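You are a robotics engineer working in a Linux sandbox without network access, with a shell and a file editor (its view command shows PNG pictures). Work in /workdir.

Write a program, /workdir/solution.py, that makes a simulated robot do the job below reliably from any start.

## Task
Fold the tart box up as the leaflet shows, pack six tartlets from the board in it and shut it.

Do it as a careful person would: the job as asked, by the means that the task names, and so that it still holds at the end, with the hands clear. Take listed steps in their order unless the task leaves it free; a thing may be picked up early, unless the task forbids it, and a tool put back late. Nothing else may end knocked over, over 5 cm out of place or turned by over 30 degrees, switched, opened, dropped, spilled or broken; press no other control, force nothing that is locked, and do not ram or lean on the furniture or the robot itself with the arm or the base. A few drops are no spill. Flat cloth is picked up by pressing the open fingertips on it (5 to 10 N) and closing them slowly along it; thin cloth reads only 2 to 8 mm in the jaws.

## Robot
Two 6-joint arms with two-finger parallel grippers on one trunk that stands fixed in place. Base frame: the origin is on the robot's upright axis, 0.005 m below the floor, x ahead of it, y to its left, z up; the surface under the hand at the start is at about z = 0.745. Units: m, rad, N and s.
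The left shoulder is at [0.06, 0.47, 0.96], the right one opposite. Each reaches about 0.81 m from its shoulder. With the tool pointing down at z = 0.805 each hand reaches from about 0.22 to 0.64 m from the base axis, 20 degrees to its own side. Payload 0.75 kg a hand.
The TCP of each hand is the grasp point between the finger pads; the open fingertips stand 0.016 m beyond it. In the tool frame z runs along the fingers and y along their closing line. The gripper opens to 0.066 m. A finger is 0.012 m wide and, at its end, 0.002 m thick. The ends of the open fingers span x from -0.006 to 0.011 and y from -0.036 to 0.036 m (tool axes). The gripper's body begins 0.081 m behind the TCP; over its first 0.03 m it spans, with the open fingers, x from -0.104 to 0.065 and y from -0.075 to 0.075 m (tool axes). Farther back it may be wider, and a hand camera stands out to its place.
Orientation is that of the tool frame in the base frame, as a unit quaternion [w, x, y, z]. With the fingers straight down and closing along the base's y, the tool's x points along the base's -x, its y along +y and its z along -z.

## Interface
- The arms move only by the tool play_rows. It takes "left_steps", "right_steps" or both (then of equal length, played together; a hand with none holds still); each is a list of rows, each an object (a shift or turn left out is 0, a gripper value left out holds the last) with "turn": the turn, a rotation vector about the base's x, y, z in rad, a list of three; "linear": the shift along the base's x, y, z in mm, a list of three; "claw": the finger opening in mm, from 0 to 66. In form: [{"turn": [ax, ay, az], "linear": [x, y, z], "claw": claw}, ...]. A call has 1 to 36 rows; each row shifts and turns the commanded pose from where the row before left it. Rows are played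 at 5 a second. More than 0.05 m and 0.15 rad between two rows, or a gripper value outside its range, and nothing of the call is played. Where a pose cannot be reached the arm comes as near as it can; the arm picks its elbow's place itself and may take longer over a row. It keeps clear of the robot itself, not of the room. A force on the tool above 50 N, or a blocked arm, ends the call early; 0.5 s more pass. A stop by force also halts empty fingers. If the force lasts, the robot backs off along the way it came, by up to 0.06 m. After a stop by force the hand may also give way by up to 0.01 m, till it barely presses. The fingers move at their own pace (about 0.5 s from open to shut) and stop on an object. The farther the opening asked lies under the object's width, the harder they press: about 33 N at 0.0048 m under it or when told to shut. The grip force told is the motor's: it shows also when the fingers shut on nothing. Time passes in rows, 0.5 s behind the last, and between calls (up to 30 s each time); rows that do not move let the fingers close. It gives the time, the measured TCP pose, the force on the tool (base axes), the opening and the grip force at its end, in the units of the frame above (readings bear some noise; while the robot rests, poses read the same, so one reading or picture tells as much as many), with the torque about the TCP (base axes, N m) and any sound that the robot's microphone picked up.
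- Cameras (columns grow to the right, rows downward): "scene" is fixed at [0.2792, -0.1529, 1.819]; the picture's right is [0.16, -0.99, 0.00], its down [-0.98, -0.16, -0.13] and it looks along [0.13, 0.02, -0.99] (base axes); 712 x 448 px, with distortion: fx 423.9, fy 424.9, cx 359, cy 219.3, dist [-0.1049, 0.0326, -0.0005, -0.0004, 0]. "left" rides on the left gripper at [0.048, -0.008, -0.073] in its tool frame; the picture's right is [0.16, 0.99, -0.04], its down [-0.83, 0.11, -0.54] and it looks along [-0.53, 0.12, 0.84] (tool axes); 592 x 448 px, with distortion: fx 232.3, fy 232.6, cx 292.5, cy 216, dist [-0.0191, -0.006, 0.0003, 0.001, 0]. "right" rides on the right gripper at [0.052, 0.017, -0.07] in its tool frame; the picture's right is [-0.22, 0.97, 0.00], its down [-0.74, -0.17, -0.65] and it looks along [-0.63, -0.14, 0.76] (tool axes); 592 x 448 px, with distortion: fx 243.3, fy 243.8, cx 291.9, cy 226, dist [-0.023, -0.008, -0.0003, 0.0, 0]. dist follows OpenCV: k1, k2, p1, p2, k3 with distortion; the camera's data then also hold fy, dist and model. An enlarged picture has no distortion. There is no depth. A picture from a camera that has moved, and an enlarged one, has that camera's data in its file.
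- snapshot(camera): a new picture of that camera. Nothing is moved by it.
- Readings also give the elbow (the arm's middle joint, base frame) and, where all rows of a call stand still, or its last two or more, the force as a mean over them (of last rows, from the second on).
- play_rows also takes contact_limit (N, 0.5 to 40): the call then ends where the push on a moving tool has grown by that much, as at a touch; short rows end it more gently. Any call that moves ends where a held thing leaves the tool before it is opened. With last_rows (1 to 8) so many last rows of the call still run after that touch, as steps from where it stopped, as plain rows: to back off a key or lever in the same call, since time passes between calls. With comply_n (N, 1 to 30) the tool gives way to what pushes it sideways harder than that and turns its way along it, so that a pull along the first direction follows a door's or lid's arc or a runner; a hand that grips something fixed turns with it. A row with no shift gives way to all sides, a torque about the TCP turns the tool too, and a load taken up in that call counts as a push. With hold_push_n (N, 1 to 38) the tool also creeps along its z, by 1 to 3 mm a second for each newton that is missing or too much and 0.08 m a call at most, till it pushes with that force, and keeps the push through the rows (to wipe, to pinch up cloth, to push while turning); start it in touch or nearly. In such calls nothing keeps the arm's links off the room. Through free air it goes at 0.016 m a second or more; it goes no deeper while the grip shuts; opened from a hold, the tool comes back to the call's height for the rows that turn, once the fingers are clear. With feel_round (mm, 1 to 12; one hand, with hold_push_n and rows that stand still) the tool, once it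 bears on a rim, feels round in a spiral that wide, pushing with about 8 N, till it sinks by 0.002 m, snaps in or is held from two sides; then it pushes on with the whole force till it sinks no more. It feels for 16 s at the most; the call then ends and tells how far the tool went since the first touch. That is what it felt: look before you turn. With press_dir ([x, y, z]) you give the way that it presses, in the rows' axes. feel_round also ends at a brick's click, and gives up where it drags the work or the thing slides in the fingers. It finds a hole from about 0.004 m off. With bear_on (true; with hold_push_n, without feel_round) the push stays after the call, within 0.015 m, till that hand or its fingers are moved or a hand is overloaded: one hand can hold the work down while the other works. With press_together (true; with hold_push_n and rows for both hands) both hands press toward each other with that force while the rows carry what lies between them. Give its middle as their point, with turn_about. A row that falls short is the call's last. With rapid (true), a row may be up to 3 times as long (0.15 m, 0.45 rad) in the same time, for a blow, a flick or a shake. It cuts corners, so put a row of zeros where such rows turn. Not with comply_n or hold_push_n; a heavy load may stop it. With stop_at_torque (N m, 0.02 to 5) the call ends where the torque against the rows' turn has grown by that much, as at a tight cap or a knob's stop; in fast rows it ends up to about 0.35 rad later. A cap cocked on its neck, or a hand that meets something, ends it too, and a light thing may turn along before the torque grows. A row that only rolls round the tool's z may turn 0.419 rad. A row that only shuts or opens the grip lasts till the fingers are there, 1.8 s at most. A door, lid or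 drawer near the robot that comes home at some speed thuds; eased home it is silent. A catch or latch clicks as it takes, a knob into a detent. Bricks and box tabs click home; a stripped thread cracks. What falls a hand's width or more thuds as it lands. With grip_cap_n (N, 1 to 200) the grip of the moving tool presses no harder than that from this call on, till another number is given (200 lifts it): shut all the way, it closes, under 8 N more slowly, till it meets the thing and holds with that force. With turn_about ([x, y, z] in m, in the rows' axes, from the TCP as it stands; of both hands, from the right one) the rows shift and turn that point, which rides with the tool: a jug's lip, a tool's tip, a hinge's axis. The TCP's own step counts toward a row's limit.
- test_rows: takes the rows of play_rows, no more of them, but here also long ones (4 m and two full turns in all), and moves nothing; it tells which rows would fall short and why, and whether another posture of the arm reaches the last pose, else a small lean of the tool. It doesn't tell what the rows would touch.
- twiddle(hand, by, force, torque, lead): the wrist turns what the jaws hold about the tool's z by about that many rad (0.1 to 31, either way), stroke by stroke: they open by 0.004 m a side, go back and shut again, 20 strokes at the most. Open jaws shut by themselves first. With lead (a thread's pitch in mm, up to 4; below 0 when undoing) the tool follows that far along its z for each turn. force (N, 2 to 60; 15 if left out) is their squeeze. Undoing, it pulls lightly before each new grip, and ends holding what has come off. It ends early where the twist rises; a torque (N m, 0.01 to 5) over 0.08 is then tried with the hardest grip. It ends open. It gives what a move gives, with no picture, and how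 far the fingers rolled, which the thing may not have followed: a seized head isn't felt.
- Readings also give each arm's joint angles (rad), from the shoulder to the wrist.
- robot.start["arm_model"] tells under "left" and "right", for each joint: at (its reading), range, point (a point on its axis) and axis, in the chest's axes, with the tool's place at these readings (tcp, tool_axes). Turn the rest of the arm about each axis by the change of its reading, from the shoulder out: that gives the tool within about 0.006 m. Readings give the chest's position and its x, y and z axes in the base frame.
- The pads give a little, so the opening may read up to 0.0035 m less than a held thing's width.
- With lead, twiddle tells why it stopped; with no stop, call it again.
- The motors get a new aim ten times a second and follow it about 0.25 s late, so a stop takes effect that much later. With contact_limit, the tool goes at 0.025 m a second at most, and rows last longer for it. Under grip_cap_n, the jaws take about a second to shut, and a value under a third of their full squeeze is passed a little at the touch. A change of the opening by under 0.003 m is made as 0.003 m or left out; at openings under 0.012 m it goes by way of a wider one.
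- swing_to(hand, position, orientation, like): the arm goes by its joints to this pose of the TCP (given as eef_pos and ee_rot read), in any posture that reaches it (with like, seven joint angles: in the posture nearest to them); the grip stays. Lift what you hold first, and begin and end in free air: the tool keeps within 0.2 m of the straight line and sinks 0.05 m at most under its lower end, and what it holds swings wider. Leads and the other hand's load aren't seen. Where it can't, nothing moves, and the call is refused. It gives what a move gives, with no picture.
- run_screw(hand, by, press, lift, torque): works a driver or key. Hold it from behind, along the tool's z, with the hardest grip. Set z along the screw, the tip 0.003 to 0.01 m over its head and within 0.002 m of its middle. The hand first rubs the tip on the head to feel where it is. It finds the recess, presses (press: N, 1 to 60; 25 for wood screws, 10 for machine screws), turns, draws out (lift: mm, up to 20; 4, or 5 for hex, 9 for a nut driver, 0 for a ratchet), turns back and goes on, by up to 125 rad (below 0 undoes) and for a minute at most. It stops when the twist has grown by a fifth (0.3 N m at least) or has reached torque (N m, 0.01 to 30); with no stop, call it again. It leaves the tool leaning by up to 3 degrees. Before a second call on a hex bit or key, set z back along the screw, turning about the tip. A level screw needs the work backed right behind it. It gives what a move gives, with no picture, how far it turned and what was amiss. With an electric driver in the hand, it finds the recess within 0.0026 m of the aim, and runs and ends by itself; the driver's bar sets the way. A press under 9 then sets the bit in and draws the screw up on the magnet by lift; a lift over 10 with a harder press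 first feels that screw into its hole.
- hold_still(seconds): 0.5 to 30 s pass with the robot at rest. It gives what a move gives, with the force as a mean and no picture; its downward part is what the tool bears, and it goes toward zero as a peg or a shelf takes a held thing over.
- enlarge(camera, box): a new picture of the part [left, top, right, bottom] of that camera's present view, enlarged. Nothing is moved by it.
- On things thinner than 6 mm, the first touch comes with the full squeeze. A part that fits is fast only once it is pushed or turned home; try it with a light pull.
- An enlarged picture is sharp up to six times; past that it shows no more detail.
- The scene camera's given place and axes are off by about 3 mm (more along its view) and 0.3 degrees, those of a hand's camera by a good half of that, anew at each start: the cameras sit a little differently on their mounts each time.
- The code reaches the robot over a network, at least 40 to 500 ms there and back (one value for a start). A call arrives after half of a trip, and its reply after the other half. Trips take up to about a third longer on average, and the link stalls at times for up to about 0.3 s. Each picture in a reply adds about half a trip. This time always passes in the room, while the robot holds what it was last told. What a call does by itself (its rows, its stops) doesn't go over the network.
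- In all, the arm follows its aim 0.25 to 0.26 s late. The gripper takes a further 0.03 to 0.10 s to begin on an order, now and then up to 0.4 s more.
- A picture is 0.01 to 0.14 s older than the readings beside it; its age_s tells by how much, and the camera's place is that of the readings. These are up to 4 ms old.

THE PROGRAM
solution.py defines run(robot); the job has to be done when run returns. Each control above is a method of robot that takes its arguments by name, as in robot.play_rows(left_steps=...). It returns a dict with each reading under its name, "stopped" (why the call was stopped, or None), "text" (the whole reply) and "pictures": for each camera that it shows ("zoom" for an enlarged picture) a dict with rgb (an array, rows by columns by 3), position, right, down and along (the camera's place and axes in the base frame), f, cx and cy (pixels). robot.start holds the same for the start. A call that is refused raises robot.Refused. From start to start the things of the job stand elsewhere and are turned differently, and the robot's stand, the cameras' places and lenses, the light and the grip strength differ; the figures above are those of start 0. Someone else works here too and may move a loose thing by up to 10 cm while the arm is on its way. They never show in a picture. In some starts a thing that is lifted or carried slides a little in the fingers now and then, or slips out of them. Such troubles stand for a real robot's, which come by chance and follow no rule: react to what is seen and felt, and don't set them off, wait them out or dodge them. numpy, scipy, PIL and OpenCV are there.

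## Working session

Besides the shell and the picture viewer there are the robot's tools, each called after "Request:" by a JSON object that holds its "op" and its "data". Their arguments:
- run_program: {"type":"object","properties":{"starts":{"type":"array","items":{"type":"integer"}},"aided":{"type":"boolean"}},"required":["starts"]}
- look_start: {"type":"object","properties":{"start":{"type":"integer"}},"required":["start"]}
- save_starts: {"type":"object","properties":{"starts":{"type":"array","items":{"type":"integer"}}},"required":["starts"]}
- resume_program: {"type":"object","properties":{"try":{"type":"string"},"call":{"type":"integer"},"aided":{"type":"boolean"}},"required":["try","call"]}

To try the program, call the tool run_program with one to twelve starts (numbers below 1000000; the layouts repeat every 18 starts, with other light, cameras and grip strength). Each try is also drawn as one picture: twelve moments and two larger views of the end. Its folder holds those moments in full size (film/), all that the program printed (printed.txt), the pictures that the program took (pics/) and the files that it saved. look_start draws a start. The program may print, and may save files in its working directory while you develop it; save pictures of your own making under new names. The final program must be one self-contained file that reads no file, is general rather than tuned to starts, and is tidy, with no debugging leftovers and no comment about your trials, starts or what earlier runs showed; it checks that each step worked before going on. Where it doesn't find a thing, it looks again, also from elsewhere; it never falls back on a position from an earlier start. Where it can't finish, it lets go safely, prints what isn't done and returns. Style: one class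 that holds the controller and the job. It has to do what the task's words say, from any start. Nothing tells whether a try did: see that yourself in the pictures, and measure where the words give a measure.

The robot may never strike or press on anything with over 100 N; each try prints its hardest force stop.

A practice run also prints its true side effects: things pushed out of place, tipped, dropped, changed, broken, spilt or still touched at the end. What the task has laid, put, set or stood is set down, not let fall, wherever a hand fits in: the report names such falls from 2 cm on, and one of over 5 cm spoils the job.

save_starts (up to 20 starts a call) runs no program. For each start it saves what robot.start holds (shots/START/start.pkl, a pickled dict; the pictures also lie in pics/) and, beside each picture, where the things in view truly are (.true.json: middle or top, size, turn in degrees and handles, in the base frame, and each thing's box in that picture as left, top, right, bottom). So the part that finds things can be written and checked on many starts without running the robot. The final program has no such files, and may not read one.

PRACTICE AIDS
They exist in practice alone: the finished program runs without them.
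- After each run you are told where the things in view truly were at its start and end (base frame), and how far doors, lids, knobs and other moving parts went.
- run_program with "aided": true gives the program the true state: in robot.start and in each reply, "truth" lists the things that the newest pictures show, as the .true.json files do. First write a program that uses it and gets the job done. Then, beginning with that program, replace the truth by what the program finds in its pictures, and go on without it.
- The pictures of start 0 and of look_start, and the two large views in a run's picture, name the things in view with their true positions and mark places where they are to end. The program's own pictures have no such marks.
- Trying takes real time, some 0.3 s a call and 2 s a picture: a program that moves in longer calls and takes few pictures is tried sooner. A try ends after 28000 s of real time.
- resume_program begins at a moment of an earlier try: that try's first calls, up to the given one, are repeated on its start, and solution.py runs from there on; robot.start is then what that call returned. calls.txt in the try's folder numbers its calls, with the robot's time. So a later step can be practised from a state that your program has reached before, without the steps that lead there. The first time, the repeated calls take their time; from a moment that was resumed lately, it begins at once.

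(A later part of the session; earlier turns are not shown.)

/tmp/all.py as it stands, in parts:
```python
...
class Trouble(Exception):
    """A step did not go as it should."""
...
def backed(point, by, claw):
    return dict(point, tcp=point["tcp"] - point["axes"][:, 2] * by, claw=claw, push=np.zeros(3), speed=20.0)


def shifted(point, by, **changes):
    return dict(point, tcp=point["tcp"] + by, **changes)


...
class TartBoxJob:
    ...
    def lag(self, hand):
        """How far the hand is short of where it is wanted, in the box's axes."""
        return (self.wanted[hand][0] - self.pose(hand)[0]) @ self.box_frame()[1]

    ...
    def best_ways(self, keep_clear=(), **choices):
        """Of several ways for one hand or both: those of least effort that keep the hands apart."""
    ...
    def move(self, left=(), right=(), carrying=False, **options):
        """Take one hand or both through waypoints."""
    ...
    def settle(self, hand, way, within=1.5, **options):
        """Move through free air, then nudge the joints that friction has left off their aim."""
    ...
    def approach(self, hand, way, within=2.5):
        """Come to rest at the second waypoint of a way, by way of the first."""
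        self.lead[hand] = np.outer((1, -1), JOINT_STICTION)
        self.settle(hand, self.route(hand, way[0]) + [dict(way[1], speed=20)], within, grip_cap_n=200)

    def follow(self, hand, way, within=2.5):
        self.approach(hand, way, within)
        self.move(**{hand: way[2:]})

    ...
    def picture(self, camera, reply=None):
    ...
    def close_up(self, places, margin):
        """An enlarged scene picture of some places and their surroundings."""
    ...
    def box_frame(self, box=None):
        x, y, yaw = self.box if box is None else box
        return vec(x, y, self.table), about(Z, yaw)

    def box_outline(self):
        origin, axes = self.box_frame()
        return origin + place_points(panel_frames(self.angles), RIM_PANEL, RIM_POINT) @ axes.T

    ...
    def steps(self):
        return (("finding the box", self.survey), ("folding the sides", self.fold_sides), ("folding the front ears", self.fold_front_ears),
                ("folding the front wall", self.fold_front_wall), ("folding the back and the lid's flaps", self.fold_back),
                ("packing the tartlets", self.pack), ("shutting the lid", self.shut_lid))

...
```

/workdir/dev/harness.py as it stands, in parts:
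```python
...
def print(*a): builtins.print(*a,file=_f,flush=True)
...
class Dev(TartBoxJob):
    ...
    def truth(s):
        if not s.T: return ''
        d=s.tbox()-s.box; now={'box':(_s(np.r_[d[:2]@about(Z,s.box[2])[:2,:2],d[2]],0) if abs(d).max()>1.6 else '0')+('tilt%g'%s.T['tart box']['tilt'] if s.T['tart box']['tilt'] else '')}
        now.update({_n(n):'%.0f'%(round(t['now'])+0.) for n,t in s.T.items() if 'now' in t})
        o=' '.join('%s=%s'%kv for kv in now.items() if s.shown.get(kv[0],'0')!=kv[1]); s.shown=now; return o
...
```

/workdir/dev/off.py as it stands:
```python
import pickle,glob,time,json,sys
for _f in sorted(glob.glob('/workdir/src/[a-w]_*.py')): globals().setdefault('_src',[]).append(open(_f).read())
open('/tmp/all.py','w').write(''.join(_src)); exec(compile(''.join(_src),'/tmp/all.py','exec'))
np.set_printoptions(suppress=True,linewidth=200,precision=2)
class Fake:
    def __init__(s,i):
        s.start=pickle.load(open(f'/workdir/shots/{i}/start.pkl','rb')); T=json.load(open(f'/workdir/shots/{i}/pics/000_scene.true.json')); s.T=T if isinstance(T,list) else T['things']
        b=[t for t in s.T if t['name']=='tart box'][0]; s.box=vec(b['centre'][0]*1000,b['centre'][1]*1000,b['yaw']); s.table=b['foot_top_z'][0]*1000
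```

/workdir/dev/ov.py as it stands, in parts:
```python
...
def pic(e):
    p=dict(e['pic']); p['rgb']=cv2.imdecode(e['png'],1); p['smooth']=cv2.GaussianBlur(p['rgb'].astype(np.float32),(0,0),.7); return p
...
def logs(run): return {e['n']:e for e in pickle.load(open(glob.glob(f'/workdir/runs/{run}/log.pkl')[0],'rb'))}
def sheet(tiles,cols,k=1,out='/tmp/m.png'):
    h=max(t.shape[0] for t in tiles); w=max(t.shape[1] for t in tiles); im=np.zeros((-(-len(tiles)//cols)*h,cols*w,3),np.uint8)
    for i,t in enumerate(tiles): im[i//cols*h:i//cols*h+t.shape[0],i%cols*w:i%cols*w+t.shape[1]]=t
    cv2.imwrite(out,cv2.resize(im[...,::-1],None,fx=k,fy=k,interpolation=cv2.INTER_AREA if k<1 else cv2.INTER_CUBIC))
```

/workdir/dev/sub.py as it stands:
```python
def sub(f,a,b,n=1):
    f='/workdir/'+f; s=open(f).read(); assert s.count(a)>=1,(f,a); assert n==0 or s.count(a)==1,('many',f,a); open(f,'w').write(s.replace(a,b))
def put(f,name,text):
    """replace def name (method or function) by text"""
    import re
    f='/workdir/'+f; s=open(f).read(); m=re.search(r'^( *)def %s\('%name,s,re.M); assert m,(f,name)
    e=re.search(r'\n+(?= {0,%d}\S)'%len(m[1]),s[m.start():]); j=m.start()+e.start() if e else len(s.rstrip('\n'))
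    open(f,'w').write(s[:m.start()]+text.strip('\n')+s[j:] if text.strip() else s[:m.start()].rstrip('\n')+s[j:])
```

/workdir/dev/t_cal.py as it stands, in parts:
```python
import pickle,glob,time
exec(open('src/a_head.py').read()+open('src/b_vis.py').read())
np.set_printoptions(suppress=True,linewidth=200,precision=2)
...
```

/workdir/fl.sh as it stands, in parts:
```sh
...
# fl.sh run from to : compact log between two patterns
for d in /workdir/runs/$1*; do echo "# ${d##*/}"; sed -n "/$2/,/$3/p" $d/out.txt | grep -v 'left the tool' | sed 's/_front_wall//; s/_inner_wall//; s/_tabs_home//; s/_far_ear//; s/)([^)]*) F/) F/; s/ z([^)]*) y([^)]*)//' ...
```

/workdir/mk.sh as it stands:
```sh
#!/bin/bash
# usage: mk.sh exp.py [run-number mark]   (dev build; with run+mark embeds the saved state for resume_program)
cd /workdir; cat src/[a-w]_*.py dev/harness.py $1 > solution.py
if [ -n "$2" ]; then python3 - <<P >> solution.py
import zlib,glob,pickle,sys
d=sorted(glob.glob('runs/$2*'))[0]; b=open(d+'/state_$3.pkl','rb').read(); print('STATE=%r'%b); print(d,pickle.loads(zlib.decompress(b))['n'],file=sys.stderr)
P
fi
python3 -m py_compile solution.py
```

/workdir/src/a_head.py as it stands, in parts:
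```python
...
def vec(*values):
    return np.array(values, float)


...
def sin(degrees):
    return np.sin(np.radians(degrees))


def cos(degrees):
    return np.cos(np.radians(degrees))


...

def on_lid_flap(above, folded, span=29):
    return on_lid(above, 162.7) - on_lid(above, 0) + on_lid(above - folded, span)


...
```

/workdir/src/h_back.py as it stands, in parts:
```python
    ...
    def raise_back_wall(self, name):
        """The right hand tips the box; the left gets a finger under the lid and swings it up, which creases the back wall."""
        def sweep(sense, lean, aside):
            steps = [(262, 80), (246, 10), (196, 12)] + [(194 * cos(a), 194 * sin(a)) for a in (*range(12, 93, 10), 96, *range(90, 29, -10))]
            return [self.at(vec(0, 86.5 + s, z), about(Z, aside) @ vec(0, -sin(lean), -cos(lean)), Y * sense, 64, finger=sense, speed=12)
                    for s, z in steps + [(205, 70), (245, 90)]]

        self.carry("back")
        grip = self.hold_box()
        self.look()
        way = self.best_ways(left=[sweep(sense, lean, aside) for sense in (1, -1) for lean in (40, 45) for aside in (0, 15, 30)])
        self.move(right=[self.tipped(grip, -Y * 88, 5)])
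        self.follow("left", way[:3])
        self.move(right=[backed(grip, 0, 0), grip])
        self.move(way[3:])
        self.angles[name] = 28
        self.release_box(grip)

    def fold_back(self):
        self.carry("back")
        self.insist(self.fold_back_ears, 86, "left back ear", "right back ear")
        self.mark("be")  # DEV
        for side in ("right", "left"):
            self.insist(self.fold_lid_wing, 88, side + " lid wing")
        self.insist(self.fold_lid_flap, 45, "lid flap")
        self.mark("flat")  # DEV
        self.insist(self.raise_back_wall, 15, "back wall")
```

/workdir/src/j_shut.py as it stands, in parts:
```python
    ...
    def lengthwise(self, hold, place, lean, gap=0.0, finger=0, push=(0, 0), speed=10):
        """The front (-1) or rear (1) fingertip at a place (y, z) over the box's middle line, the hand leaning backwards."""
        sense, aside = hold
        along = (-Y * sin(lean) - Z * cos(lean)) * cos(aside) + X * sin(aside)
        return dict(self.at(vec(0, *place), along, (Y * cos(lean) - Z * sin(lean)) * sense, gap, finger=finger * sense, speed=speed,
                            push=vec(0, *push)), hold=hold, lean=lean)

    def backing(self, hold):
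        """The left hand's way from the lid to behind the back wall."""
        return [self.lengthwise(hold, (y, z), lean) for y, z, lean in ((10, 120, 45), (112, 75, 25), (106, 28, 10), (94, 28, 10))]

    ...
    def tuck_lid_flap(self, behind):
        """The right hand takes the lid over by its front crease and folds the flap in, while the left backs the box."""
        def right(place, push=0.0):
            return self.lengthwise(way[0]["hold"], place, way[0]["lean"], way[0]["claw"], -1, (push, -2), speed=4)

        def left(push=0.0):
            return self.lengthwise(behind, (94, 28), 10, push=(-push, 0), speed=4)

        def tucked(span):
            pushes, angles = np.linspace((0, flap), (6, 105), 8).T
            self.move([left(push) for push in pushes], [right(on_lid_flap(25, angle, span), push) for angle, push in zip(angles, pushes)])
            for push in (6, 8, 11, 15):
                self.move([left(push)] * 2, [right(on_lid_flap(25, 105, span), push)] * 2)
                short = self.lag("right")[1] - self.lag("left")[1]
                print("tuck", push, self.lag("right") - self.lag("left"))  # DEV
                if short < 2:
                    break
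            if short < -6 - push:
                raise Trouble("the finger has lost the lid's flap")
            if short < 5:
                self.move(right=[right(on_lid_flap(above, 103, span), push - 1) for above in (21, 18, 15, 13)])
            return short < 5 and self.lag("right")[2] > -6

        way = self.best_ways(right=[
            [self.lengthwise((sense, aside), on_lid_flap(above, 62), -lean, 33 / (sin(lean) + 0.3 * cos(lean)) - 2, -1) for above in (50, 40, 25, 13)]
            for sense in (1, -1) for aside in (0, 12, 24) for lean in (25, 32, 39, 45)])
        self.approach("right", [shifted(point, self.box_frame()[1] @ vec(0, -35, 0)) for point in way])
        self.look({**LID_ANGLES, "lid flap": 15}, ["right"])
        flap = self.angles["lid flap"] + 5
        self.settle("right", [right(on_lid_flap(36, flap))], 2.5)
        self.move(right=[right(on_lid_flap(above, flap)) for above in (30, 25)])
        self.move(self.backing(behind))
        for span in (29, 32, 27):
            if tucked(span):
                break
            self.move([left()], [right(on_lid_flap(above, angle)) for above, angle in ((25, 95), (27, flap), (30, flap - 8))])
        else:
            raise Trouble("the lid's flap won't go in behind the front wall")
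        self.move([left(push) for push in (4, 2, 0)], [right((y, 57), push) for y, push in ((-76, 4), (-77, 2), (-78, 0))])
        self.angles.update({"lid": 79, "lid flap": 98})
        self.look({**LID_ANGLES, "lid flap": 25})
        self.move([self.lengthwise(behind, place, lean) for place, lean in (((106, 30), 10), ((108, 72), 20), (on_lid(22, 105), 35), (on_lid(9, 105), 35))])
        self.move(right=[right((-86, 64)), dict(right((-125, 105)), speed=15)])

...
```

```bash
cd /workdir && sed -n '/mark packed/,$p' runs/122_start204/out.txt | head -40 | cut -c1-220; ls runs | tail -30 | tr '\n' ' '
```

```text
== mark packed 436 t=1086
437 look (-0 -0 0) bw~28 l~-3 lf~55 354/50 
441 look (-1 -0 -0)  322/38 ls=89
447 look (0 0 0) bw~92 l~60 lf~63 244/15 bw=90 l=61 lf=62
451 look (1 -1 0) bw~95 l~57 lf~69 379/114 
456 tucked: L(-0.5 91.6 27.8) F(-3 7 0) g0.0/16 R(-1.7 -63.7 92.1)(-2.0 -38.2 117.8) F(-6 -8 2) g34.2/0 box=(1 -2 1) l=60 rbe=90 lf=110
457 tucked: L(-0.5 91.5 27.8) F(-2 7 -0) g0.0/16 R(-1.7 -63.7 92.1)(-2.0 -38.2 117.8) F(-5 -8 1) g34.2/0 
tuck 6 [ 1.3 -7.4 -2.3]
458 tucked: R(-0.5 -73.0 64.1)(-1.0 -41.0 97.3) F(-1 -8 10) g44.1/21 box=(2 -2 1) bw=89 l=70 lf=97
460 tucked: L(-1.8 84.8 29.5) F(-1 1 1) g0.0/15 R(-1.1 -61.2 96.3)(-1.3 -33.9 125.0) F(-5 -7 6) g37.6/13 box=(2 -16 1) lbe=89 bw=82 l=63 rbe=89 lf=114
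461 tucked: L(-1.8 84.8 29.5) F(1 2 -1) g0.0/15 R(-1.1 -61.1 96.3)(-1.3 -33.8 124.9) F(-5 -7 6) g37.6/14 
tuck 6 [ -0.6 -17.8  -9.1]
Trouble shutting the lid: the finger has lost the lid's flap
  !! ['stopped in row 6 (right hand): the held thing left the tool; the commanded pose is now the measured one']
470 look (4 -21 2) bw~47 l~36 lf~65 308/42 box=0 lbe=90 bw=46 l=36 lf=75 rlw=93
473 look (-2 -0 -0)  274/45 
479 look (1 0 0) bw~87 l~66 lf~76 247/11 bw=85 l=67
482 look (0 -1 -0) bw~89 l~63 lf~81 381/88 
489 tucked: L(4.1 97.8 28.9) F(1 13 5) g0.0/17 R(10.2 -76.7 96.4)(10.2 -51.9 121.2) F(-9 -18 8) g33.1/0 box=(8 -2 4) lbe=89 bw=84 l=69 lf=76
490 tucked: L(4.2 97.7 28.9) F(-1 12 5) g0.0/17 R(10.3 -76.6 96.6)(10.3 -51.8 121.4) F(-8 -18 10) g33.1/0 
tuck 6 [-5.8 12.  -5.4]
491 tucked: L(4.2 97.8 28.9) F(-4 18 6) g0.0/17 R(10.5 -76.2 97.2)(10.7 -51.4 122.1) F(-8 -19 9) g33.1/0 l=68
tuck 8 [-6.1 11.7 -6.1]
492 tucked: L(4.4 97.9 28.9) F(-1 19 4) g0.0/17 R(11.0 -75.5 98.2)(11.1 -50.8 123.1) F(-8 -22 10) g33.1/0 box=(9 -2 4) lf=77
tuck 11 [-6.4 11.2 -7. ]
493 tucked: L(4.7 96.8 29.0) F(-2 10 -1) g0.0/16 R(11.1 -73.5 99.6)(11.3 -48.6 125.3) F(2 -7 2) g33.8/1 bw=85 l=66 lf=83
tuck 15 [-6.2  8.2 -8.6]
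495 tucked: L(-1.1 83.3 31.0) F(-1 4 2) g0.0/16 R(-7.1 -54.1 92.5)(-7.7 -28.9 118.4) F(-1 -1 3) g34.2/0 box=(17 -69 -3) lbe=88 bw=74 l=58 rbe=88 lf=76
496 tucked: L(-1.1 83.3 31.0) F(-2 2 3) g0.0/16 R(-7.1 -54.1 92.5)(-7.7 -28.9 118.4) F(-2 -0 2) g34.2/0 
tuck 6 [  6.1 -25.2  -2.5]
Trouble shutting the lid: the finger has lost the lid's flap
search 73 303
504 look (15 -69 -4) bw~48 l~37 lf~68 309/65 box=0 bw=47 llw=93 l=38 lf=75
507 look (-1 -0 -0)  283/70 
513 look (1 0 -0) bw~86 l~67 lf~77 237/15 bw=84 l=69
516 look (0 -1 -0) bw~89 l~64 lf~82 342/127 
522 tucked: L(4.5 98.7 29.2) F(-3 15 4) g0.0/15 R(8.0 -75.5 95.9)(8.3 -50.8 120.9) F(-9 -16 8) g33.1/0 box=(7 -0 2) lbe=89 rbe=89 lf=76
523 tucked: L(4.5 98.8 29.2) F(-4 14 5) g0.0/15 R(8.3 -75.4 96.1)(8.5 -50.7 121.0) F(-8 -16 9) g33.1/0 box=(8 -0 2)
tuck 6 [-3.6 12.1 -4.5]
524 tucked: L(4.7 98.9 29.2) F(-2 15 4) g0.0/15 R(8.4 -75.4 96.1)(8.7 -50.7 121.0) F(-5 -16 9) g33.1/0 
122_start202 122_start203 122_start204 122_start205 122_start206 122_start207 122_start208 122_start209 122_start210 122_start211 123_start207 124_start207 125_start207 126_start207 127_start207 128_start207 129_start202 129_start205 129_start207 129_start209 129_start36 130_start211 131_start207 132_start202 132_start207 132_start209 133_start202 133_start207 134_start202 134_start207 
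```

```bash
cd /workdir && cat dev/pst.py; grep -n "tarts\|transfer" runs/122_start204/out.txt | cut -c1-200 | tail -4; grep -o 'l[lr]w=[0-9]*\|[lr]lw=[0-9]*' runs/122_start204/out.txt | tail -6 | tr '\n' ' '; sed -n '450,462p' runs/122_start204/calls.txt | cut -c1-150
```

```text
# python3 dev/pst.py run n basemark -> state_p<n>.pkl from the picture log
import sys,pickle,zlib
run,n,m=sys.argv[1:4]; d=f'/workdir/runs/{run}/'
st=pickle.loads(zlib.decompress(open(d+f'state_{m}.pkl','rb').read()))
e=[e for e in pickle.load(open(d+'log.pkl','rb')) if e['n']==int(n)][0]
st.update(e['state']); st['stage']='p'; open(d+f'state_p{n}.pkl','wb').write(zlib.compress(pickle.dumps(st)))
149:transfer left 119 [498. -60.  12.] 7 -45 -36
154:transfer left 98 [ 438. -126.   12.] 9 105 36
159:transfer right 84 [ 384. -177.   12.] 8 0 -18
165:tarts [[1, -28], [56, 35], [-54, -30], [58, -29], [-57, 31], [-2, 37]] 6
llw=117 llw=61 llw=95 llw=94 rlw=93 llw=93 450 1124.2 s enlarge
451 1124.4 s snapshot
452 1127.0 s play_rows
453 1127.8 s play_rows
454 1130.2 s play_rows
455 1135.2 s play_rows
456 1137.5 s play_rows
457 1138.5 s play_rows
458 1141.3 s play_rows
459 1145.6 s play_rows
460 1148.9 s play_rows
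461 1149.9 s play_rows
462 1152.4 s play_rows
```

```bash
cd /workdir && python3 dev/pst.py 122_start204 451 packed && cat > dev/x6.py <<'E'
AIDED=False
def exp(g):
    g.close_up(g.box_outline(),30); g.picture('left'); g.picture('right'); print(g.truth())
    for n,t in g.T.items():
        if 'now' in t or n=='tart box': print(n,{k:v for k,v in t.items() if k not in('name','box','size')})
E
./mk.sh dev/x6.py 122_start204 p451
```

```text
runs/122_start204 451
```

Request:
{"op": "resume_program", "data": {"try": "122_start204", "call": 458, "aided": true}}

```text
start 204: the program ran to its end; ended at 1143 s after 6 calls; force stops 0; side effects: tart box lid is still touched; tart box flap is still touched; tart box back is still touched; picture: runs/135_start204/film.png
truly, at the start (base frame, m): tart box middle [0.462, 0.301, 0.735], turned -6.0 degrees; tartlet middle [0.402, -0.023, 0.757], turned 88.0 degrees; tart box inside top [0.462, 0.302, 0.737], turned -6.0 degrees; tartlet middle [0.363, -0.078, 0.757], turned 148.0 degrees; tartlet middle [0.385, -0.172, 0.757], turned -105.0 degrees; tartlet middle [0.499, -0.056, 0.757], turned 116.0 degrees; tartlet middle [0.438, -0.12, 0.757], turned 15.0 degrees; tartlet middle [0.33, -0.142, 0.757], turned 54.0 degrees; board middle [0.396, -0.104, 0.74], turned 142.0 degrees; tart box left front ear middle [0.332, 0.201, 0.735], turned to -0.0 degrees (shut 90.0, open 0.0); tart box left side middle [0.342, 0.312, 0.735], turned to 0.0 degrees (shut 90.0, open 0.0); tart box front wall middle [0.451, 0.191, 0.735], turned to -0.0 degrees (shut 90.0, open 0.0); tart box wall top middle [0.449, 0.164, 0.735], turned to -0.0 degrees (shut 90.0, open 0.0); tart box inner wall middle [0.446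, 0.138, 0.735], turned to 0.0 degrees (shut 90.0, open 0.0); tart box left back ear middle [0.353, 0.422, 0.735], turned to 0.0 degrees (shut 90.0, open 0.0); tart box right front ear middle [0.57, 0.177, 0.735], turned to -0.0 degrees (shut 90.0, open 0.0)
truly, at the end (base frame, m): tart box middle [0.363, 0.122, 0.735], turned 10.0 degrees; tartlet middle [0.37, 0.094, 0.748], turned -136.0 degrees; tartlet middle [0.426, 0.102, 0.748], turned 163.0 degrees; tartlet middle [0.316, 0.083, 0.748], turned -105.0 degrees; tart box lid flap middle [0.375, 0.053, 0.822], turned to 97.1 degrees (shut 90.0, open 0.0); tart box back wall middle [0.348, 0.207, 0.759], turned to 89.0 degrees (shut 90.0, open 0.0); tart box wall top middle [0.377, 0.039, 0.783], turned to 85.1 degrees (shut 90.0, open 0.0); tart box inner wall middle [0.376, 0.043, 0.76], turned to 94.0 degrees (shut 90.0, open 0.0); tart box front wall middle [0.378, 0.036, 0.759], turned to 89.4 degrees (shut 90.0, open 0.0); tart box left back ear middle [0.279, 0.192, 0.759], turned to 90.1 degrees (shut 90.0, open 0.0); tart box lid middle [0.361, 0.133, 0.812], turned to 70.0 degrees (shut 90.0, open 0.0); tart box left front ear middle [0.31, 0.028, 0.759], turned to 89.6 degrees (shut 90.0, open 0.0); tart box left lid wing middle [0.273, 0.108, 0.796], turned to 94.4 degrees (shut 90.0, open 0.0); tart box right lid wing middle [0.452, 0.139, 0.796], turned to 93.6 degrees (shut 90.0, open 0.0); tart box right side middle [0.458, 0.138, 0.759], turned to 88.9 degrees (shut 90.0, open 0.0); tart box left side middle [0.267, 0.105, 0.759], turned to 89.2 degrees (shut 90.0, open 0.0)
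truly, parts that move: tart box left front ear turns from 90 (shut) to 0 (open) degrees: -0 at the start, -1.1 to 128.7 on the way, 89.6 at the end; tart box left side turns from 90 (shut) to 0 (open) degrees: 0 at the start, 0 to 112.2 on the way, 89.2 at the end; tart box front wall turns from 90 (shut) to 0 (open) degrees: -0 at the start, -1.4 to 90.5 on the way, 89.4 at the end; tart box wall top turns from 90 (shut) to 0 (open) degrees: -0 at the start, -0 to 96 on the way, 85.1 at the end; tart box inner wall turns from 90 (shut) to 0 (open) degrees: 0 at the start, 0 to 109.1 on the way, 94 at the end; tart box left back ear turns from 90 (shut) to 0 (open) degrees: 0 at the start, -1.1 to 90.3 on the way, 90.1 at the end; tart box right front ear turns from 90 (shut) to 0 (open) degrees: -0 at the start, -1.1 to 152.3 on the way, 89.6 at the end; tart box right side turns from 90 (shut) to 0 (open) degrees: 0 at the start, 0 to 112.3 on the way, 88.9 at the end
```

```bash
cd /workdir && cut -c1-260 runs/135_start204/out.txt | grep -i 'lid\|^tart\|back wall'; ls runs/135_start204/pics | tail -8; ls runs/135_start204/film; python3 - <<'E'
import pickle,cv2,numpy as np
L=pickle.load(open('runs/135_start204/log.pkl','rb'))
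ims=[cv2.imdecode(e['png'],1)[...,::-1] for e in L[-3:]]
ims=[cv2.resize(i,(int(i.shape[1]*560/i.shape[0]),560)) for i in ims]
cv2.imwrite('/tmp/m.png',np.hstack(ims))
E
```

```text
tart box {'centre': [0.363, 0.122, 0.735], 'yaw': 10.0, 'tilt': 0, 'foot_top_z': [0.734, 0.737]}
back wall {'centre': [0.348, 0.207, 0.759], 'moves': 'turns', 'axis': [0.99, 0.17, 0.0], 'pivot': [0.348, 0.207, 0.735], 'now': 89.0, 'shut_open': [90.0, 0.0]}
left lid wing {'centre': [0.273, 0.108, 0.796], 'handles': [[0.277, 0.094, 0.788]], 'moves': 'turns', 'axis': [0.16, -0.92, 0.36], 'pivot': [0.27, 0.117, 0.812], 'now': 94.4, 'shut_open': [90.0, 0.0]}
lid {'centre': [0.361, 0.133, 0.812], 'moves': 'turns', 'axis': [0.99, 0.17, 0.0], 'pivot': [0.348, 0.208, 0.782], 'now': 69.9, 'shut_open': [90.0, 0.0]}
lid flap {'centre': [0.375, 0.053, 0.822], 'handles': [[0.375, 0.051, 0.811]], 'moves': 'turns', 'axis': [0.99, 0.17, 0.0], 'pivot': [0.374, 0.058, 0.841], 'now': 97.1, 'shut_open': [90.0, 0.0]}
right lid wing {'centre': [0.452, 0.139, 0.796], 'handles': [[0.454, 0.125, 0.788]], 'moves': 'turns', 'axis': [-0.16, 0.92, -0.36], 'pivot': [0.451, 0.149, 0.812], 'now': 93.6, 'shut_open': [90.0, 0.0]}
515_scene.json
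515_scene.png
516_zoom.json
516_zoom.png
517_left.json
517_left.png
518_right.json
518_right.png
00_0s.png
01_43s.png
02_88s.png
03_140s.png
04_206s.png
05_298s.png
06_385s.png
07_542s.png
08_748s.png
09_928s.png
10_1086s.png
11_1143s.png
```

View /tmp/m.png

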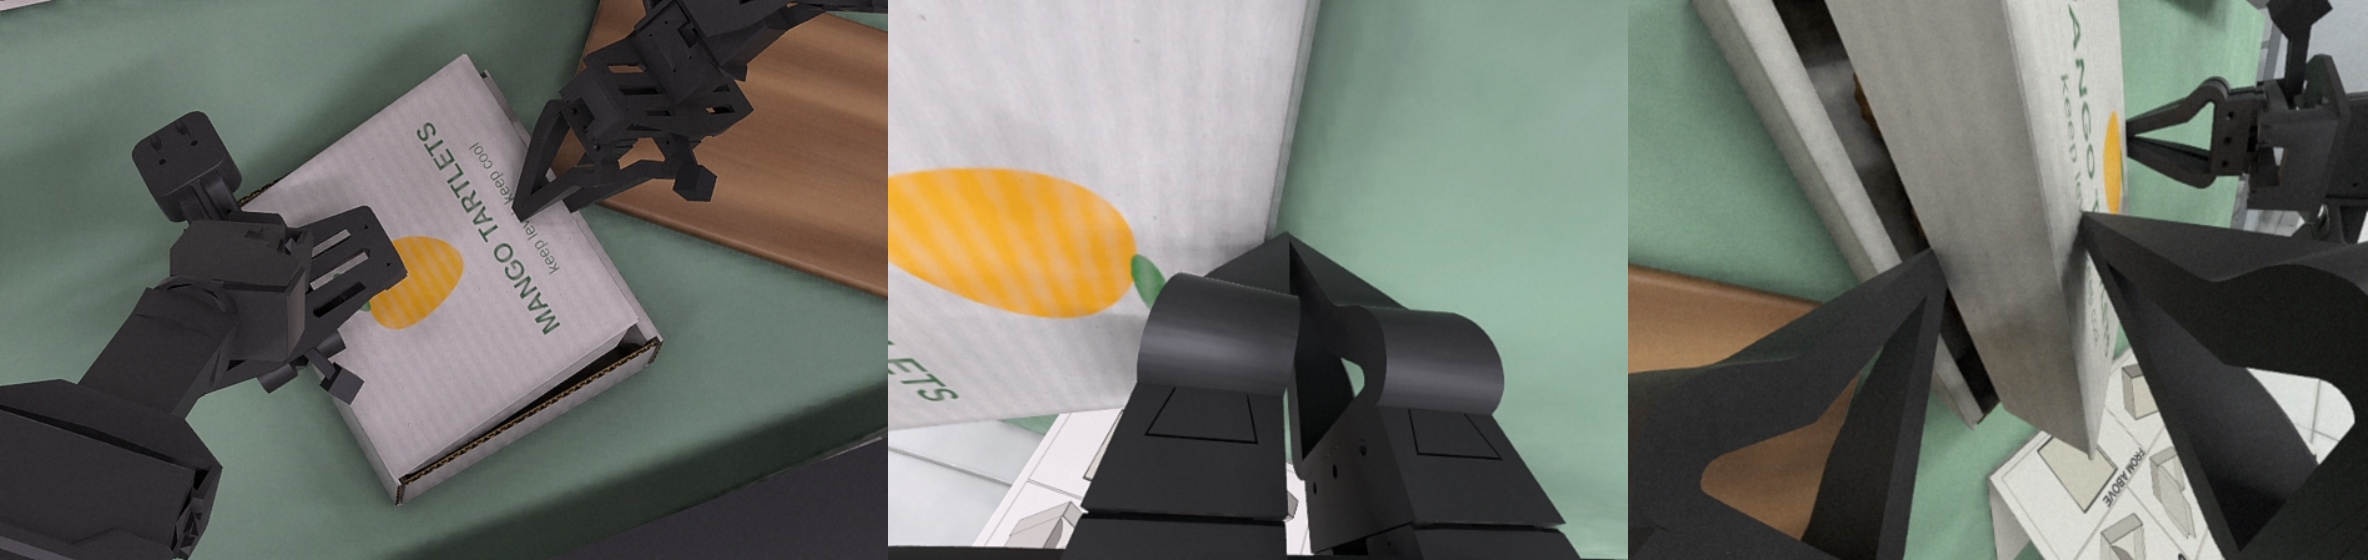

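```bash
cd /workdir && for d in runs/11[01]_* runs/122_*; do python3 - $d <<'E'
import sys,re
t=open(sys.argv[1]+'/out.txt').read()
if 'mark packed' not in t: sys.exit()
t=t.split('mark packed')[1]
st={}; o=[]
for l in t.split('\n'):
    st.update(re.findall(r' (bw|l|lf)=(-?\d+)',l))
    m=re.search(r'tucked:.*R\(\S+ (\S+) (\S+)\)\(.*g(\S+)',l)
    if 'lf~' in l and 'l~' in l and len(o)<1: last='%s/%s/%s'%(st.get('bw'),st.get('l'),st.get('lf'))+' est '+'/'.join(re.findall(r'~(-?\d+)',l))
    if m: o.append('(%s %s) g%s %s/%s/%s'%(*m.groups(),st.get('bw'),st.get('l'),st.get('lf')))
print(sys.argv[1][5:].replace('_start',':'),last,'|',o[0] if o else '', '|',o[2] if len(o)>2 else '',len(o),'mark shut' in t)
E
done
```

```text
110:101 90/75/94 est 90/85/98 |  |  0 True
110:119 85/66/58 est 86/65/58 |  |  0 False
110:121 90/83/95 est 93/81/98 |  |  0 True
110:127 90/78/111 est 91/78/98 |  |  0 True
110:142 42/-53/83 est 91/83/98 |  |  0 False
110:38 90/77/112 est 91/79/98 |  |  0 True
110:43 90/78/110 est 91/78/98 |  |  0 True
110:45 90/77/111 est 92/76/98 |  |  0 True
110:47 90/80/95 est 92/79/98 |  |  0 True
110:48 90/77/106 est 91/78/98 |  |  0 True
111:102 90/79/95 est 86/81/93 |  |  0 True
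111:119 61/58/-6 est 87/74/129 |  |  0 False
111:142 90/81/97 est 88/85/98 |  |  0 True
111:146 90/83/95 est 89/86/94 |  |  0 True
111:152 90/79/96 est 93/77/120 |  |  0 True
111:158 90/78/101 est 86/83/98 |  |  0 True
111:177 90/82/95 est 88/85/99 |  |  0 True
111:52 90/80/95 est 92/79/98 |  |  0 True
111:53 89/82/94 est 91/79/98 |  |  0 True
111:58 89/82/94 est 90/81/98 |  |  0 True
122:200 90/61/62 est 91/60/64 | (-64.5 91.7) g34.1/0 90/62/114 | (-72.8 57.8) g34.5/1 90/75/112 3 True
122:201 90/61/64 est 94/58/69 | (-64.9 91.3) g34.1/1 90/61/113 | (-74.3 56.6) g34.3/2 90/75/110 3 True
122:202 91/62/59 est 91/61/55 | (-65.7 93.0) g34.2/1 90/60/112 | (-70.2 58.9) g34.6/2 90/74/118 3 True
122:203 90/63/71 est 90/64/72 | (-65.0 91.2) g34.0/0 90/63/118 | (-72.0 57.1) g34.3/2 90/76/118 3 True
122:204 90/61/62 est 95/57/69 | (-63.7 92.1) g34.2/0 90/60/110 | (-73.0 64.1) g44.1/21 89/70/97 19 False
122:205 90/59/64 est 91/59/64 | (-63.1 92.6) g33.0/1 90/61/118 | (-72.9 58.1) g33.7/2 90/75/114 3 True
122:206 90/61/64 est 96/56/70 | (-64.4 91.7) g34.3/1 90/60/112 | (-72.8 56.4) g34.7/2 90/75/110 3 True
122:209 90/60/58 est 94/57/62 | (-65.3 89.8) g34.2/1 90/62/111 | (-73.5 52.2) g34.5/2 90/78/112 3 True
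122:210 90/60/73 est 93/58/77 | (-63.1 91.9) g34.2/0 90/62/120 | (-70.2 57.4) g34.2/1 90/75/119 3 True
122:211 32/119/None est 80/74/68 | (-58.7 92.9) g34.0/0 13/106/None | (-65.3 93.7) g34.0/0 15/118/84 6 False
```

```bash
cd /workdir && grep -h -o 'tuck[a-z_]*:.* R(.* g[0-9]*' runs/*/out.txt | sed 's/.* g//' | sort -n | uniq -c | tr -s ' \n' ' '; echo; cat dev/ov.py | head -30
```

```text
 8 0 1 27 7 29 12 30 4 31 1 32 29 33 47 34 2 36 2 37 1 44 
exec(open('/workdir/dev/off.py').read())
def pic(e):
    p=dict(e['pic']); p['rgb']=cv2.imdecode(e['png'],1); p['smooth']=cv2.GaussianBlur(p['rgb'].astype(np.float32),(0,0),.7); return p
def job(e,start=0):
    j=TartBoxJob(Fake(start%18)); j.__dict__.update(pickle.loads(pickle.dumps(e['state']))); return j,pic(e)
def draw(j,p,k=1):
    o=cv2.resize(p['rgb'],None,fx=k,fy=k,interpolation=cv2.INTER_CUBIC); eye,ax=j.seen_from_box(j.camera(p)); m=match_outline(p,eye,ax,j.angles,5)
    if m:
        P=project(p,(place_points(panel_frames(j.angles),m['panel'],m['flat'])-eye)@ax)
        for u,v in zip(P,m['pixel']): cv2.circle(o,tuple(np.round((v+.5)*k-.5).astype(int).tolist()),1,(0,0,255),-1); cv2.circle(o,tuple(np.round((u+.5)*k-.5).astype(int).tolist()),1,(255,0,0),-1)
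    return o
def logs(run): return {e['n']:e for e in pickle.load(open(glob.glob(f'/workdir/runs/{run}/log.pkl')[0],'rb'))}
def sheet(tiles,cols,k=1,out='/tmp/m.png'):
    h=max(t.shape[0] for t in tiles); w=max(t.shape[1] for t in tiles); im=np.zeros((-(-len(tiles)//cols)*h,cols*w,3),np.uint8)
    for i,t in enumerate(tiles): im[i//cols*h:i//cols*h+t.shape[0],i%cols*w:i%cols*w+t.shape[1]]=t
    cv2.imwrite(out,cv2.resize(im[...,::-1],None,fx=k,fy=k,interpolation=cv2.INTER_AREA if k<1 else cv2.INTER_CUBIC))
```

```bash
cd /workdir && python3 - <<'E'
exec(open('dev/sub.py').read())
sub('src/a_head.py','def on_lid_flap(above, folded, span=29):','def on_lid_flap(above, folded, span=25):')
sub('src/j_shut.py','''        def right(place, push=0.0):
            return self.lengthwise(way[0]["hold"], place, way[0]["lean"], way[0]["claw"], -1, (push, -2), speed=4)
''','''        def cornering(hold, lean, place, push=0.0, depth=29):
            """One fingertip on the flap, `depth` below the other one, which keeps the lid down."""
            return self.lengthwise(hold, place, lean, depth / sin(25 - lean) - 2, -1, (push, -2), speed=4)

        def right(*place, **more):
            return cornering(way[0]["hold"], way[0]["lean"], *place, **more)
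''')
sub('src/j_shut.py','''            pushes, angles = np.linspace((0, flap), (6, 105), 8).T
            self.move([left(push) for push in pushes], [right(on_lid_flap(25, angle, span), push) for angle, push in zip(angles, pushes)])
''','''            steps = np.c_[np.linspace((flap, 0), (105, 6), 8), (35, 35, 32, 32, 32, 29, 29, 29)]
            self.move([left(push) for push in steps[:, 1]], [right(on_lid_flap(25, angle, span), *more) for angle, *more in steps])
''')
sub('src/j_shut.py','for above in (21, 18, 15, 13)])','for above in (21, 18, 15, 12)])')
sub('src/j_shut.py','''        way = self.best_ways(right=[
            [self.lengthwise((sense, aside), on_lid_flap(above, 62), -lean, 33 / (sin(lean) + 0.3 * cos(lean)) - 2, -1) for above in (50, 40, 25, 13)]
            for sense in (1, -1) for aside in (0, 12, 24) for lean in (25, 32, 39, 45)])
        self.approach("right", [shifted(point, self.box_frame()[1] @ vec(0, -35, 0)) for point in way])
''','''        way = self.best_ways(right=[[cornering((sense, aside), lean, on_lid_flap(above, 62), depth=35) for above in (50, 40, 25, 12)]
                                    for sense in (1, -1) for aside in (0, 12, 24) for lean in (-32, -39, -45)])
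        self.approach("right", [shifted(point, self.box_frame()[1] @ Y * -38, push=np.zeros(3)) for point in way])
''')
sub('src/j_shut.py','''        self.settle("right", [right(on_lid_flap(36, flap))], 2.5)
        self.move(right=[right(on_lid_flap(above, flap)) for above in (30, 25)])
        self.move(self.backing(behind))
        for span in (29, 32, 27):
''','''        self.settle("right", [right(on_lid_flap(36, flap), depth=35)], 2.5)
        self.move(right=[right(on_lid_flap(above, flap), depth=35) for above in (30, 25)])
        self.move(self.backing(behind))
        for span in (25, 21, 28):
''')
sub('src/j_shut.py','[right(on_lid_flap(above, angle)) for above, angle in','[right(on_lid_flap(above, angle), depth=35) for above, angle in')
E
sed 's/ z([^)]*) y([^)]*)//' runs/130_start211/out.txt | cut -c1-170 | head -16; cat dev/x5.py
```

```text
268 look (-2 -0 -0)  260/88 
269 raise_back_wall: R(-96.5 -49.4 35.0) F(5 10 -4) g1.9/22 box=0tilt3 bw=-2
272 raise_back_wall: L(2.1 287.1 12.4)(2.0 234.8 55.8) F(4 5 -4) g65.9/0 box=(1 -4 -1)tilt2 bw=2 l=1
273 raise_back_wall: R(-92.7 -48.9 31.4) F(-4 -11 18) g1.9/22 box=(4 -3 -0) bw=4 l=3
274 raise_back_wall: L(1.2 269.7 71.3)(1.1 217.4 114.6) F(5 3 -4) g65.9/0 rF(-3 -11 16) bw=14 l=12
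275 raise_back_wall: L(0.9 232.6 129.4)(0.7 180.3 172.7) F(-1 1 -5) g65.9/0 rF(-3 -10 16) box=(4 -3 -1) bw=32 l=13
276 raise_back_wall: L(1.0 180.3 171.3)(0.7 128.0 214.6) F(-0 2 -4) g65.9/0 rF(-3 -9 16) bw=51
277 raise_back_wall: L(0.1 115.6 192.3)(-0.2 63.4 235.7) F(-1 2 -3) g65.9/0 rF(-3 -9 15) box=(5 -3 -1) bw=72 l=12
278 raise_back_wall: L(0.5 67.8 190.8)(0.4 15.7 234.3) F(-5 2 -0) g65.9/1 rF(-3 -10 16) bw=87 l=11
279 raise_back_wall: L(1.4 120.4 192.4)(1.2 68.4 236.0) F(7 -1 -1) g65.9/0 rF(-4 -9 16) bw=75 l=7
280 raise_back_wall: L(0.7 183.9 166.2)(0.7 131.7 209.7) F(2 -0 3) g65.9/0 rF(-3 -9 16) bw=56 l=4
281 raise_back_wall: L(-0.3 235.1 122.6)(0.1 182.9 166.0) F(1 0 3) g65.9/0 rF(-4 -8 15) bw=39 l=1
282 raise_back_wall: L(0.2 291.4 67.7)(0.5 239.5 111.5) F(-4 -1 2) g65.9/0 rF(-4 -8 16) box=(5 -2 -1) bw=31 lf=62 l=0
283 raise_back_wall: L(1.4 331.7 89.5)(1.0 279.4 132.9) F(-1 -1 -3) g65.9/0 rF(-3 -9 15) bw=27 lf=54 l=-2
== mark end 284 t=799
AIDED=False
QUIET-={'raise_back_wall'}; SPLIT={'raise_back_wall':2}
def exp(g):
    g.raise_back_wall('back wall')
```

```bash
cd /workdir && python3 - <<'E'
exec(open('dev/sub.py').read())
sub('src/h_back.py','[(262, 80), (246, 10), (196, 12)]','[(262, 80), (246, 9), (196, 9)]')
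sub('src/h_back.py','''-Y * 88, 5)])
        self.follow("left", way[:3])
        self.move(right=[backed(grip, 0, 0), grip])
''','''-Y * 88, 8)])
        self.follow("left", way[:3])
        if self.lag("left")[1] < -7:
            self.move(way[1::-1])
            self.move(right=[backed(grip, 0, 0)])
            raise Trouble("the finger doesn't get under the lid")
        self.move(right=[backed(grip, 0, 0), grip])
''')
sub('src/h_back.py','self.raise_back_wall, 15,','self.raise_back_wall, 12,')
E
for d in runs/122_* runs/111_*; do echo -n "${d##*_start}: "; sed -n '/mark ears/,/mark front/p' $d/out.txt | grep '^plan\|take_over' | sed 's/^[0-9]* take_over_front_wall: \(.\).*/T\1/' | tr '\n' ';' | cut -c1-150; echo; done; sed -n '/mark ears/,/mark front/p' runs/122_start208/out.txt | head -14 | cut -c1-200
```

```text
200: plan 63 3;TL;TR;

201: plan 63 -3;plan 64 6;TL;TL;plan 64 6;TL;TR;

202: plan 62 0;plan 64 7;TL;TR;

203: plan 63 -6;plan 64 -1;TL;TL;plan 64 -1;TL;TR;plan 63 -9;plan 64 -4;TL;TR;

204: TL;TL;TL;TR;

205: plan 63 -4;plan 64 4;TL;TR;

206: plan 63 9;TL;TR;

207: plan 64 8;TL;TR;

208: plan 61 -3;plan 60 9;TL;TR;

209: plan 63 4;plan 74 7;TL;TR;

210: plan 63 0;plan 64 6;TL;TR;

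211: plan 63 1;TL;TR;

102: plan 63 1;plan 64 6;TL;TR;

119: plan 20010 10;plan 63 8;TL;TR;

142: plan 63 -2;plan 64 3;TL;TL;plan 64 3;TL;TR;

146: plan 61 -4;TL;TR;

152: plan 63 0;TL;TL;TL;TR;

156: plan 63 1;plan 64 7;TL;TR;plan 63 1;plan 64 5;TL;TL;plan 64 5;TL;TL;plan 64 5;TL;TL;plan 64 5;TL;TL;plan 64 5;TL;TL;plan 64 5;TL;TL;plan 63 0;plan 64 

158: plan 63 -3;plan 64 4;TL;TL;plan 64 4;TL;TR;

177: plan 63 -3;plan 64 5;TL;TR;

36: plan 63 0;plan 64 6;TL;TR;

52: plan 63 -3;plan 64 3;TL;TR;

53: plan 63 0;plan 64 5;TL;TR;

58: plan 63 0;plan 64 6;TL;TR;

== mark ears 112 t=374
113 look (-0 0 0)  290/63 
plan 61 -3
123 look (1 1 1)  186/25 lfe=90 ls=89 fw=88 wt=87 iw=11 rfe=113
plan 60 9
134 take_over_front_wall: L(53.8 -50.2 42.1)(54.0 -106.4 42.3) F(-0 -2 12) g54.2/0 box=(-3 -1 -0) lfe=89 ls=90 fw=86 wt=94 iw=15 rs=90 rfe=89
135 take_over_front_wall: R(-71.6 -89.0 58.4)(-76.8 -60.0 88.3) F(12 25 -16) g40.0/0 box=(-17 -22 9)tilt5 iw=16
136 look (-15 -7 9)  143/73 box=(-3 -14 1)tilt5
137 tuck_inner_wall: L(65.7 -70.7 47.3)(65.0 -114.0 49.5) F(-8 8 36) g41.4/22 box=(3 -22 -1)tilt9 wt=95 iw=14
138 tuck_inner_wall: L(62.4 -67.9 47.1)(62.0 -111.2 49.7) F(3 -6 21) g41.4/22 box=(0 -20 -0)tilt10 lfe=90 fw=87 wt=97 iw=10 rfe=90
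139 tuck_inner_wall: L(56.5 -46.0 10.5)(56.6 -98.5 11.2) F(-0 -0 1) g50.5/0 box=(-1 -9 1) lfe=89 ls=89 wt=91 iw=30 rs=89 rfe=89
140 tuck_inner_wall: L(61.7 -67.0 12.5)(61.7 -74.5 12.5) F(-4 5 6) g5.5/22 box=(7 16 -0) lfe=87 ls=73 fw=83 wt=19 iw=4 rs=68 rfe=86
141 press_tabs_home: L(64.6 -70.7 12.3)(64.6 -78.4 12.2) F(-4 8 19) g5.7/22 box=(11 13 -1) fw=82
142 press_tabs_home: R(-62.5 -74.1 76.6)(-69.7 -37.8 97.1) F(-1 -3 12) g40.3/1 wt=20
```

```bash
cd /workdir && python3 - <<'E'
import pickle,numpy as np
np.set_printoptions(suppress=True,precision=2,linewidth=200)
for r in ('122_start208','122_start206','122_start210','122_start209'):
    S=pickle.load(open(f'runs/{r}/servo.pkl','rb'))
    k=[i for i,s in enumerate(S) if s[1]=='take_over_front_wall' and s[2]=='right'][0]
    pr=[s for s in S[:k] if s[2]=='right'][-1]
    print(r)
    for s in (pr,S[k-1],S[k]): print(' ',s[0],s[1][:9],s[2],s[3],s[4]-s[3])
E
sed -n 133,137p runs/122_start208/calls.txt; python3 - <<'E'
exec(open('/workdir/dev/ov.py').read())
L=logs('122_start208'); 
sheet([pic(L[n])['rgb'] for n in (123,136)],2)
print(L[123]['state']['box'])
E
```

```text
122_start208
  128 seat_far_ right [1.18 1.05 0.92 0.32 0.32 0.9 ] [ 0.   -0.    0.01  0.   -0.02  0.  ]
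  134 take_over left [-0.62  0.8   1.24 -0.09  1.25 -0.54] [-0. -0.  0. -0.  0. -0.]
  135 take_over right [1.17 0.88 1.1  0.35 0.32 0.87] [-0.01  0.05  0.01  0.01 -0.   -0.02]
122_start206
  137 seat_far_ right [ 1.09  1.    1.1   1.45  0.33 -0.35] [ 0.    0.    0.    0.01 -0.01 -0.01]
  140 take_over left [-0.6   0.78  1.27 -0.11  1.18 -0.61] [-0. -0.  0. -0.  0. -0.]
  141 take_over right [ 1.07  0.84  1.28  1.49  0.35 -0.4 ] [ 0.    0.    0.    0.02 -0.01 -0.02]
122_start210
  128 seat_far_ right [ 1.13  0.96  1.18  1.49  0.3  -0.37] [-0.    0.    0.    0.02 -0.   -0.02]
  134 take_over left [-0.63  0.76  1.28 -0.15  1.17 -0.61] [-0.    0.   -0.    0.    0.01 -0.01]
  135 take_over right [ 1.11  0.8   1.34  1.5   0.31 -0.39] [ 0.    0.   -0.01  0.   -0.   -0.01]
122_start209
  178 seat_far_ right [1.16 1.19 0.68 0.94 0.37 0.27] [ 0.   -0.   -0.01 -0.02 -0.    0.03]
  185 take_over left [-0.54  0.6   1.59 -0.05  1.03  2.48] [ 0.    0.01 -0.   -0.01  0.    0.  ]
  186 take_over right [1.14 0.99 0.95 1.1  0.34 0.1 ] [ 0.    0.01 -0.01 -0.01 -0.    0.  ]
133 432.9 s play_rows
134 434.6 s play_rows
135 437.1 s play_rows
136 437.6 s enlarge
137 441.2 s play_rows
[399.68 241.9   -4.49]
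```

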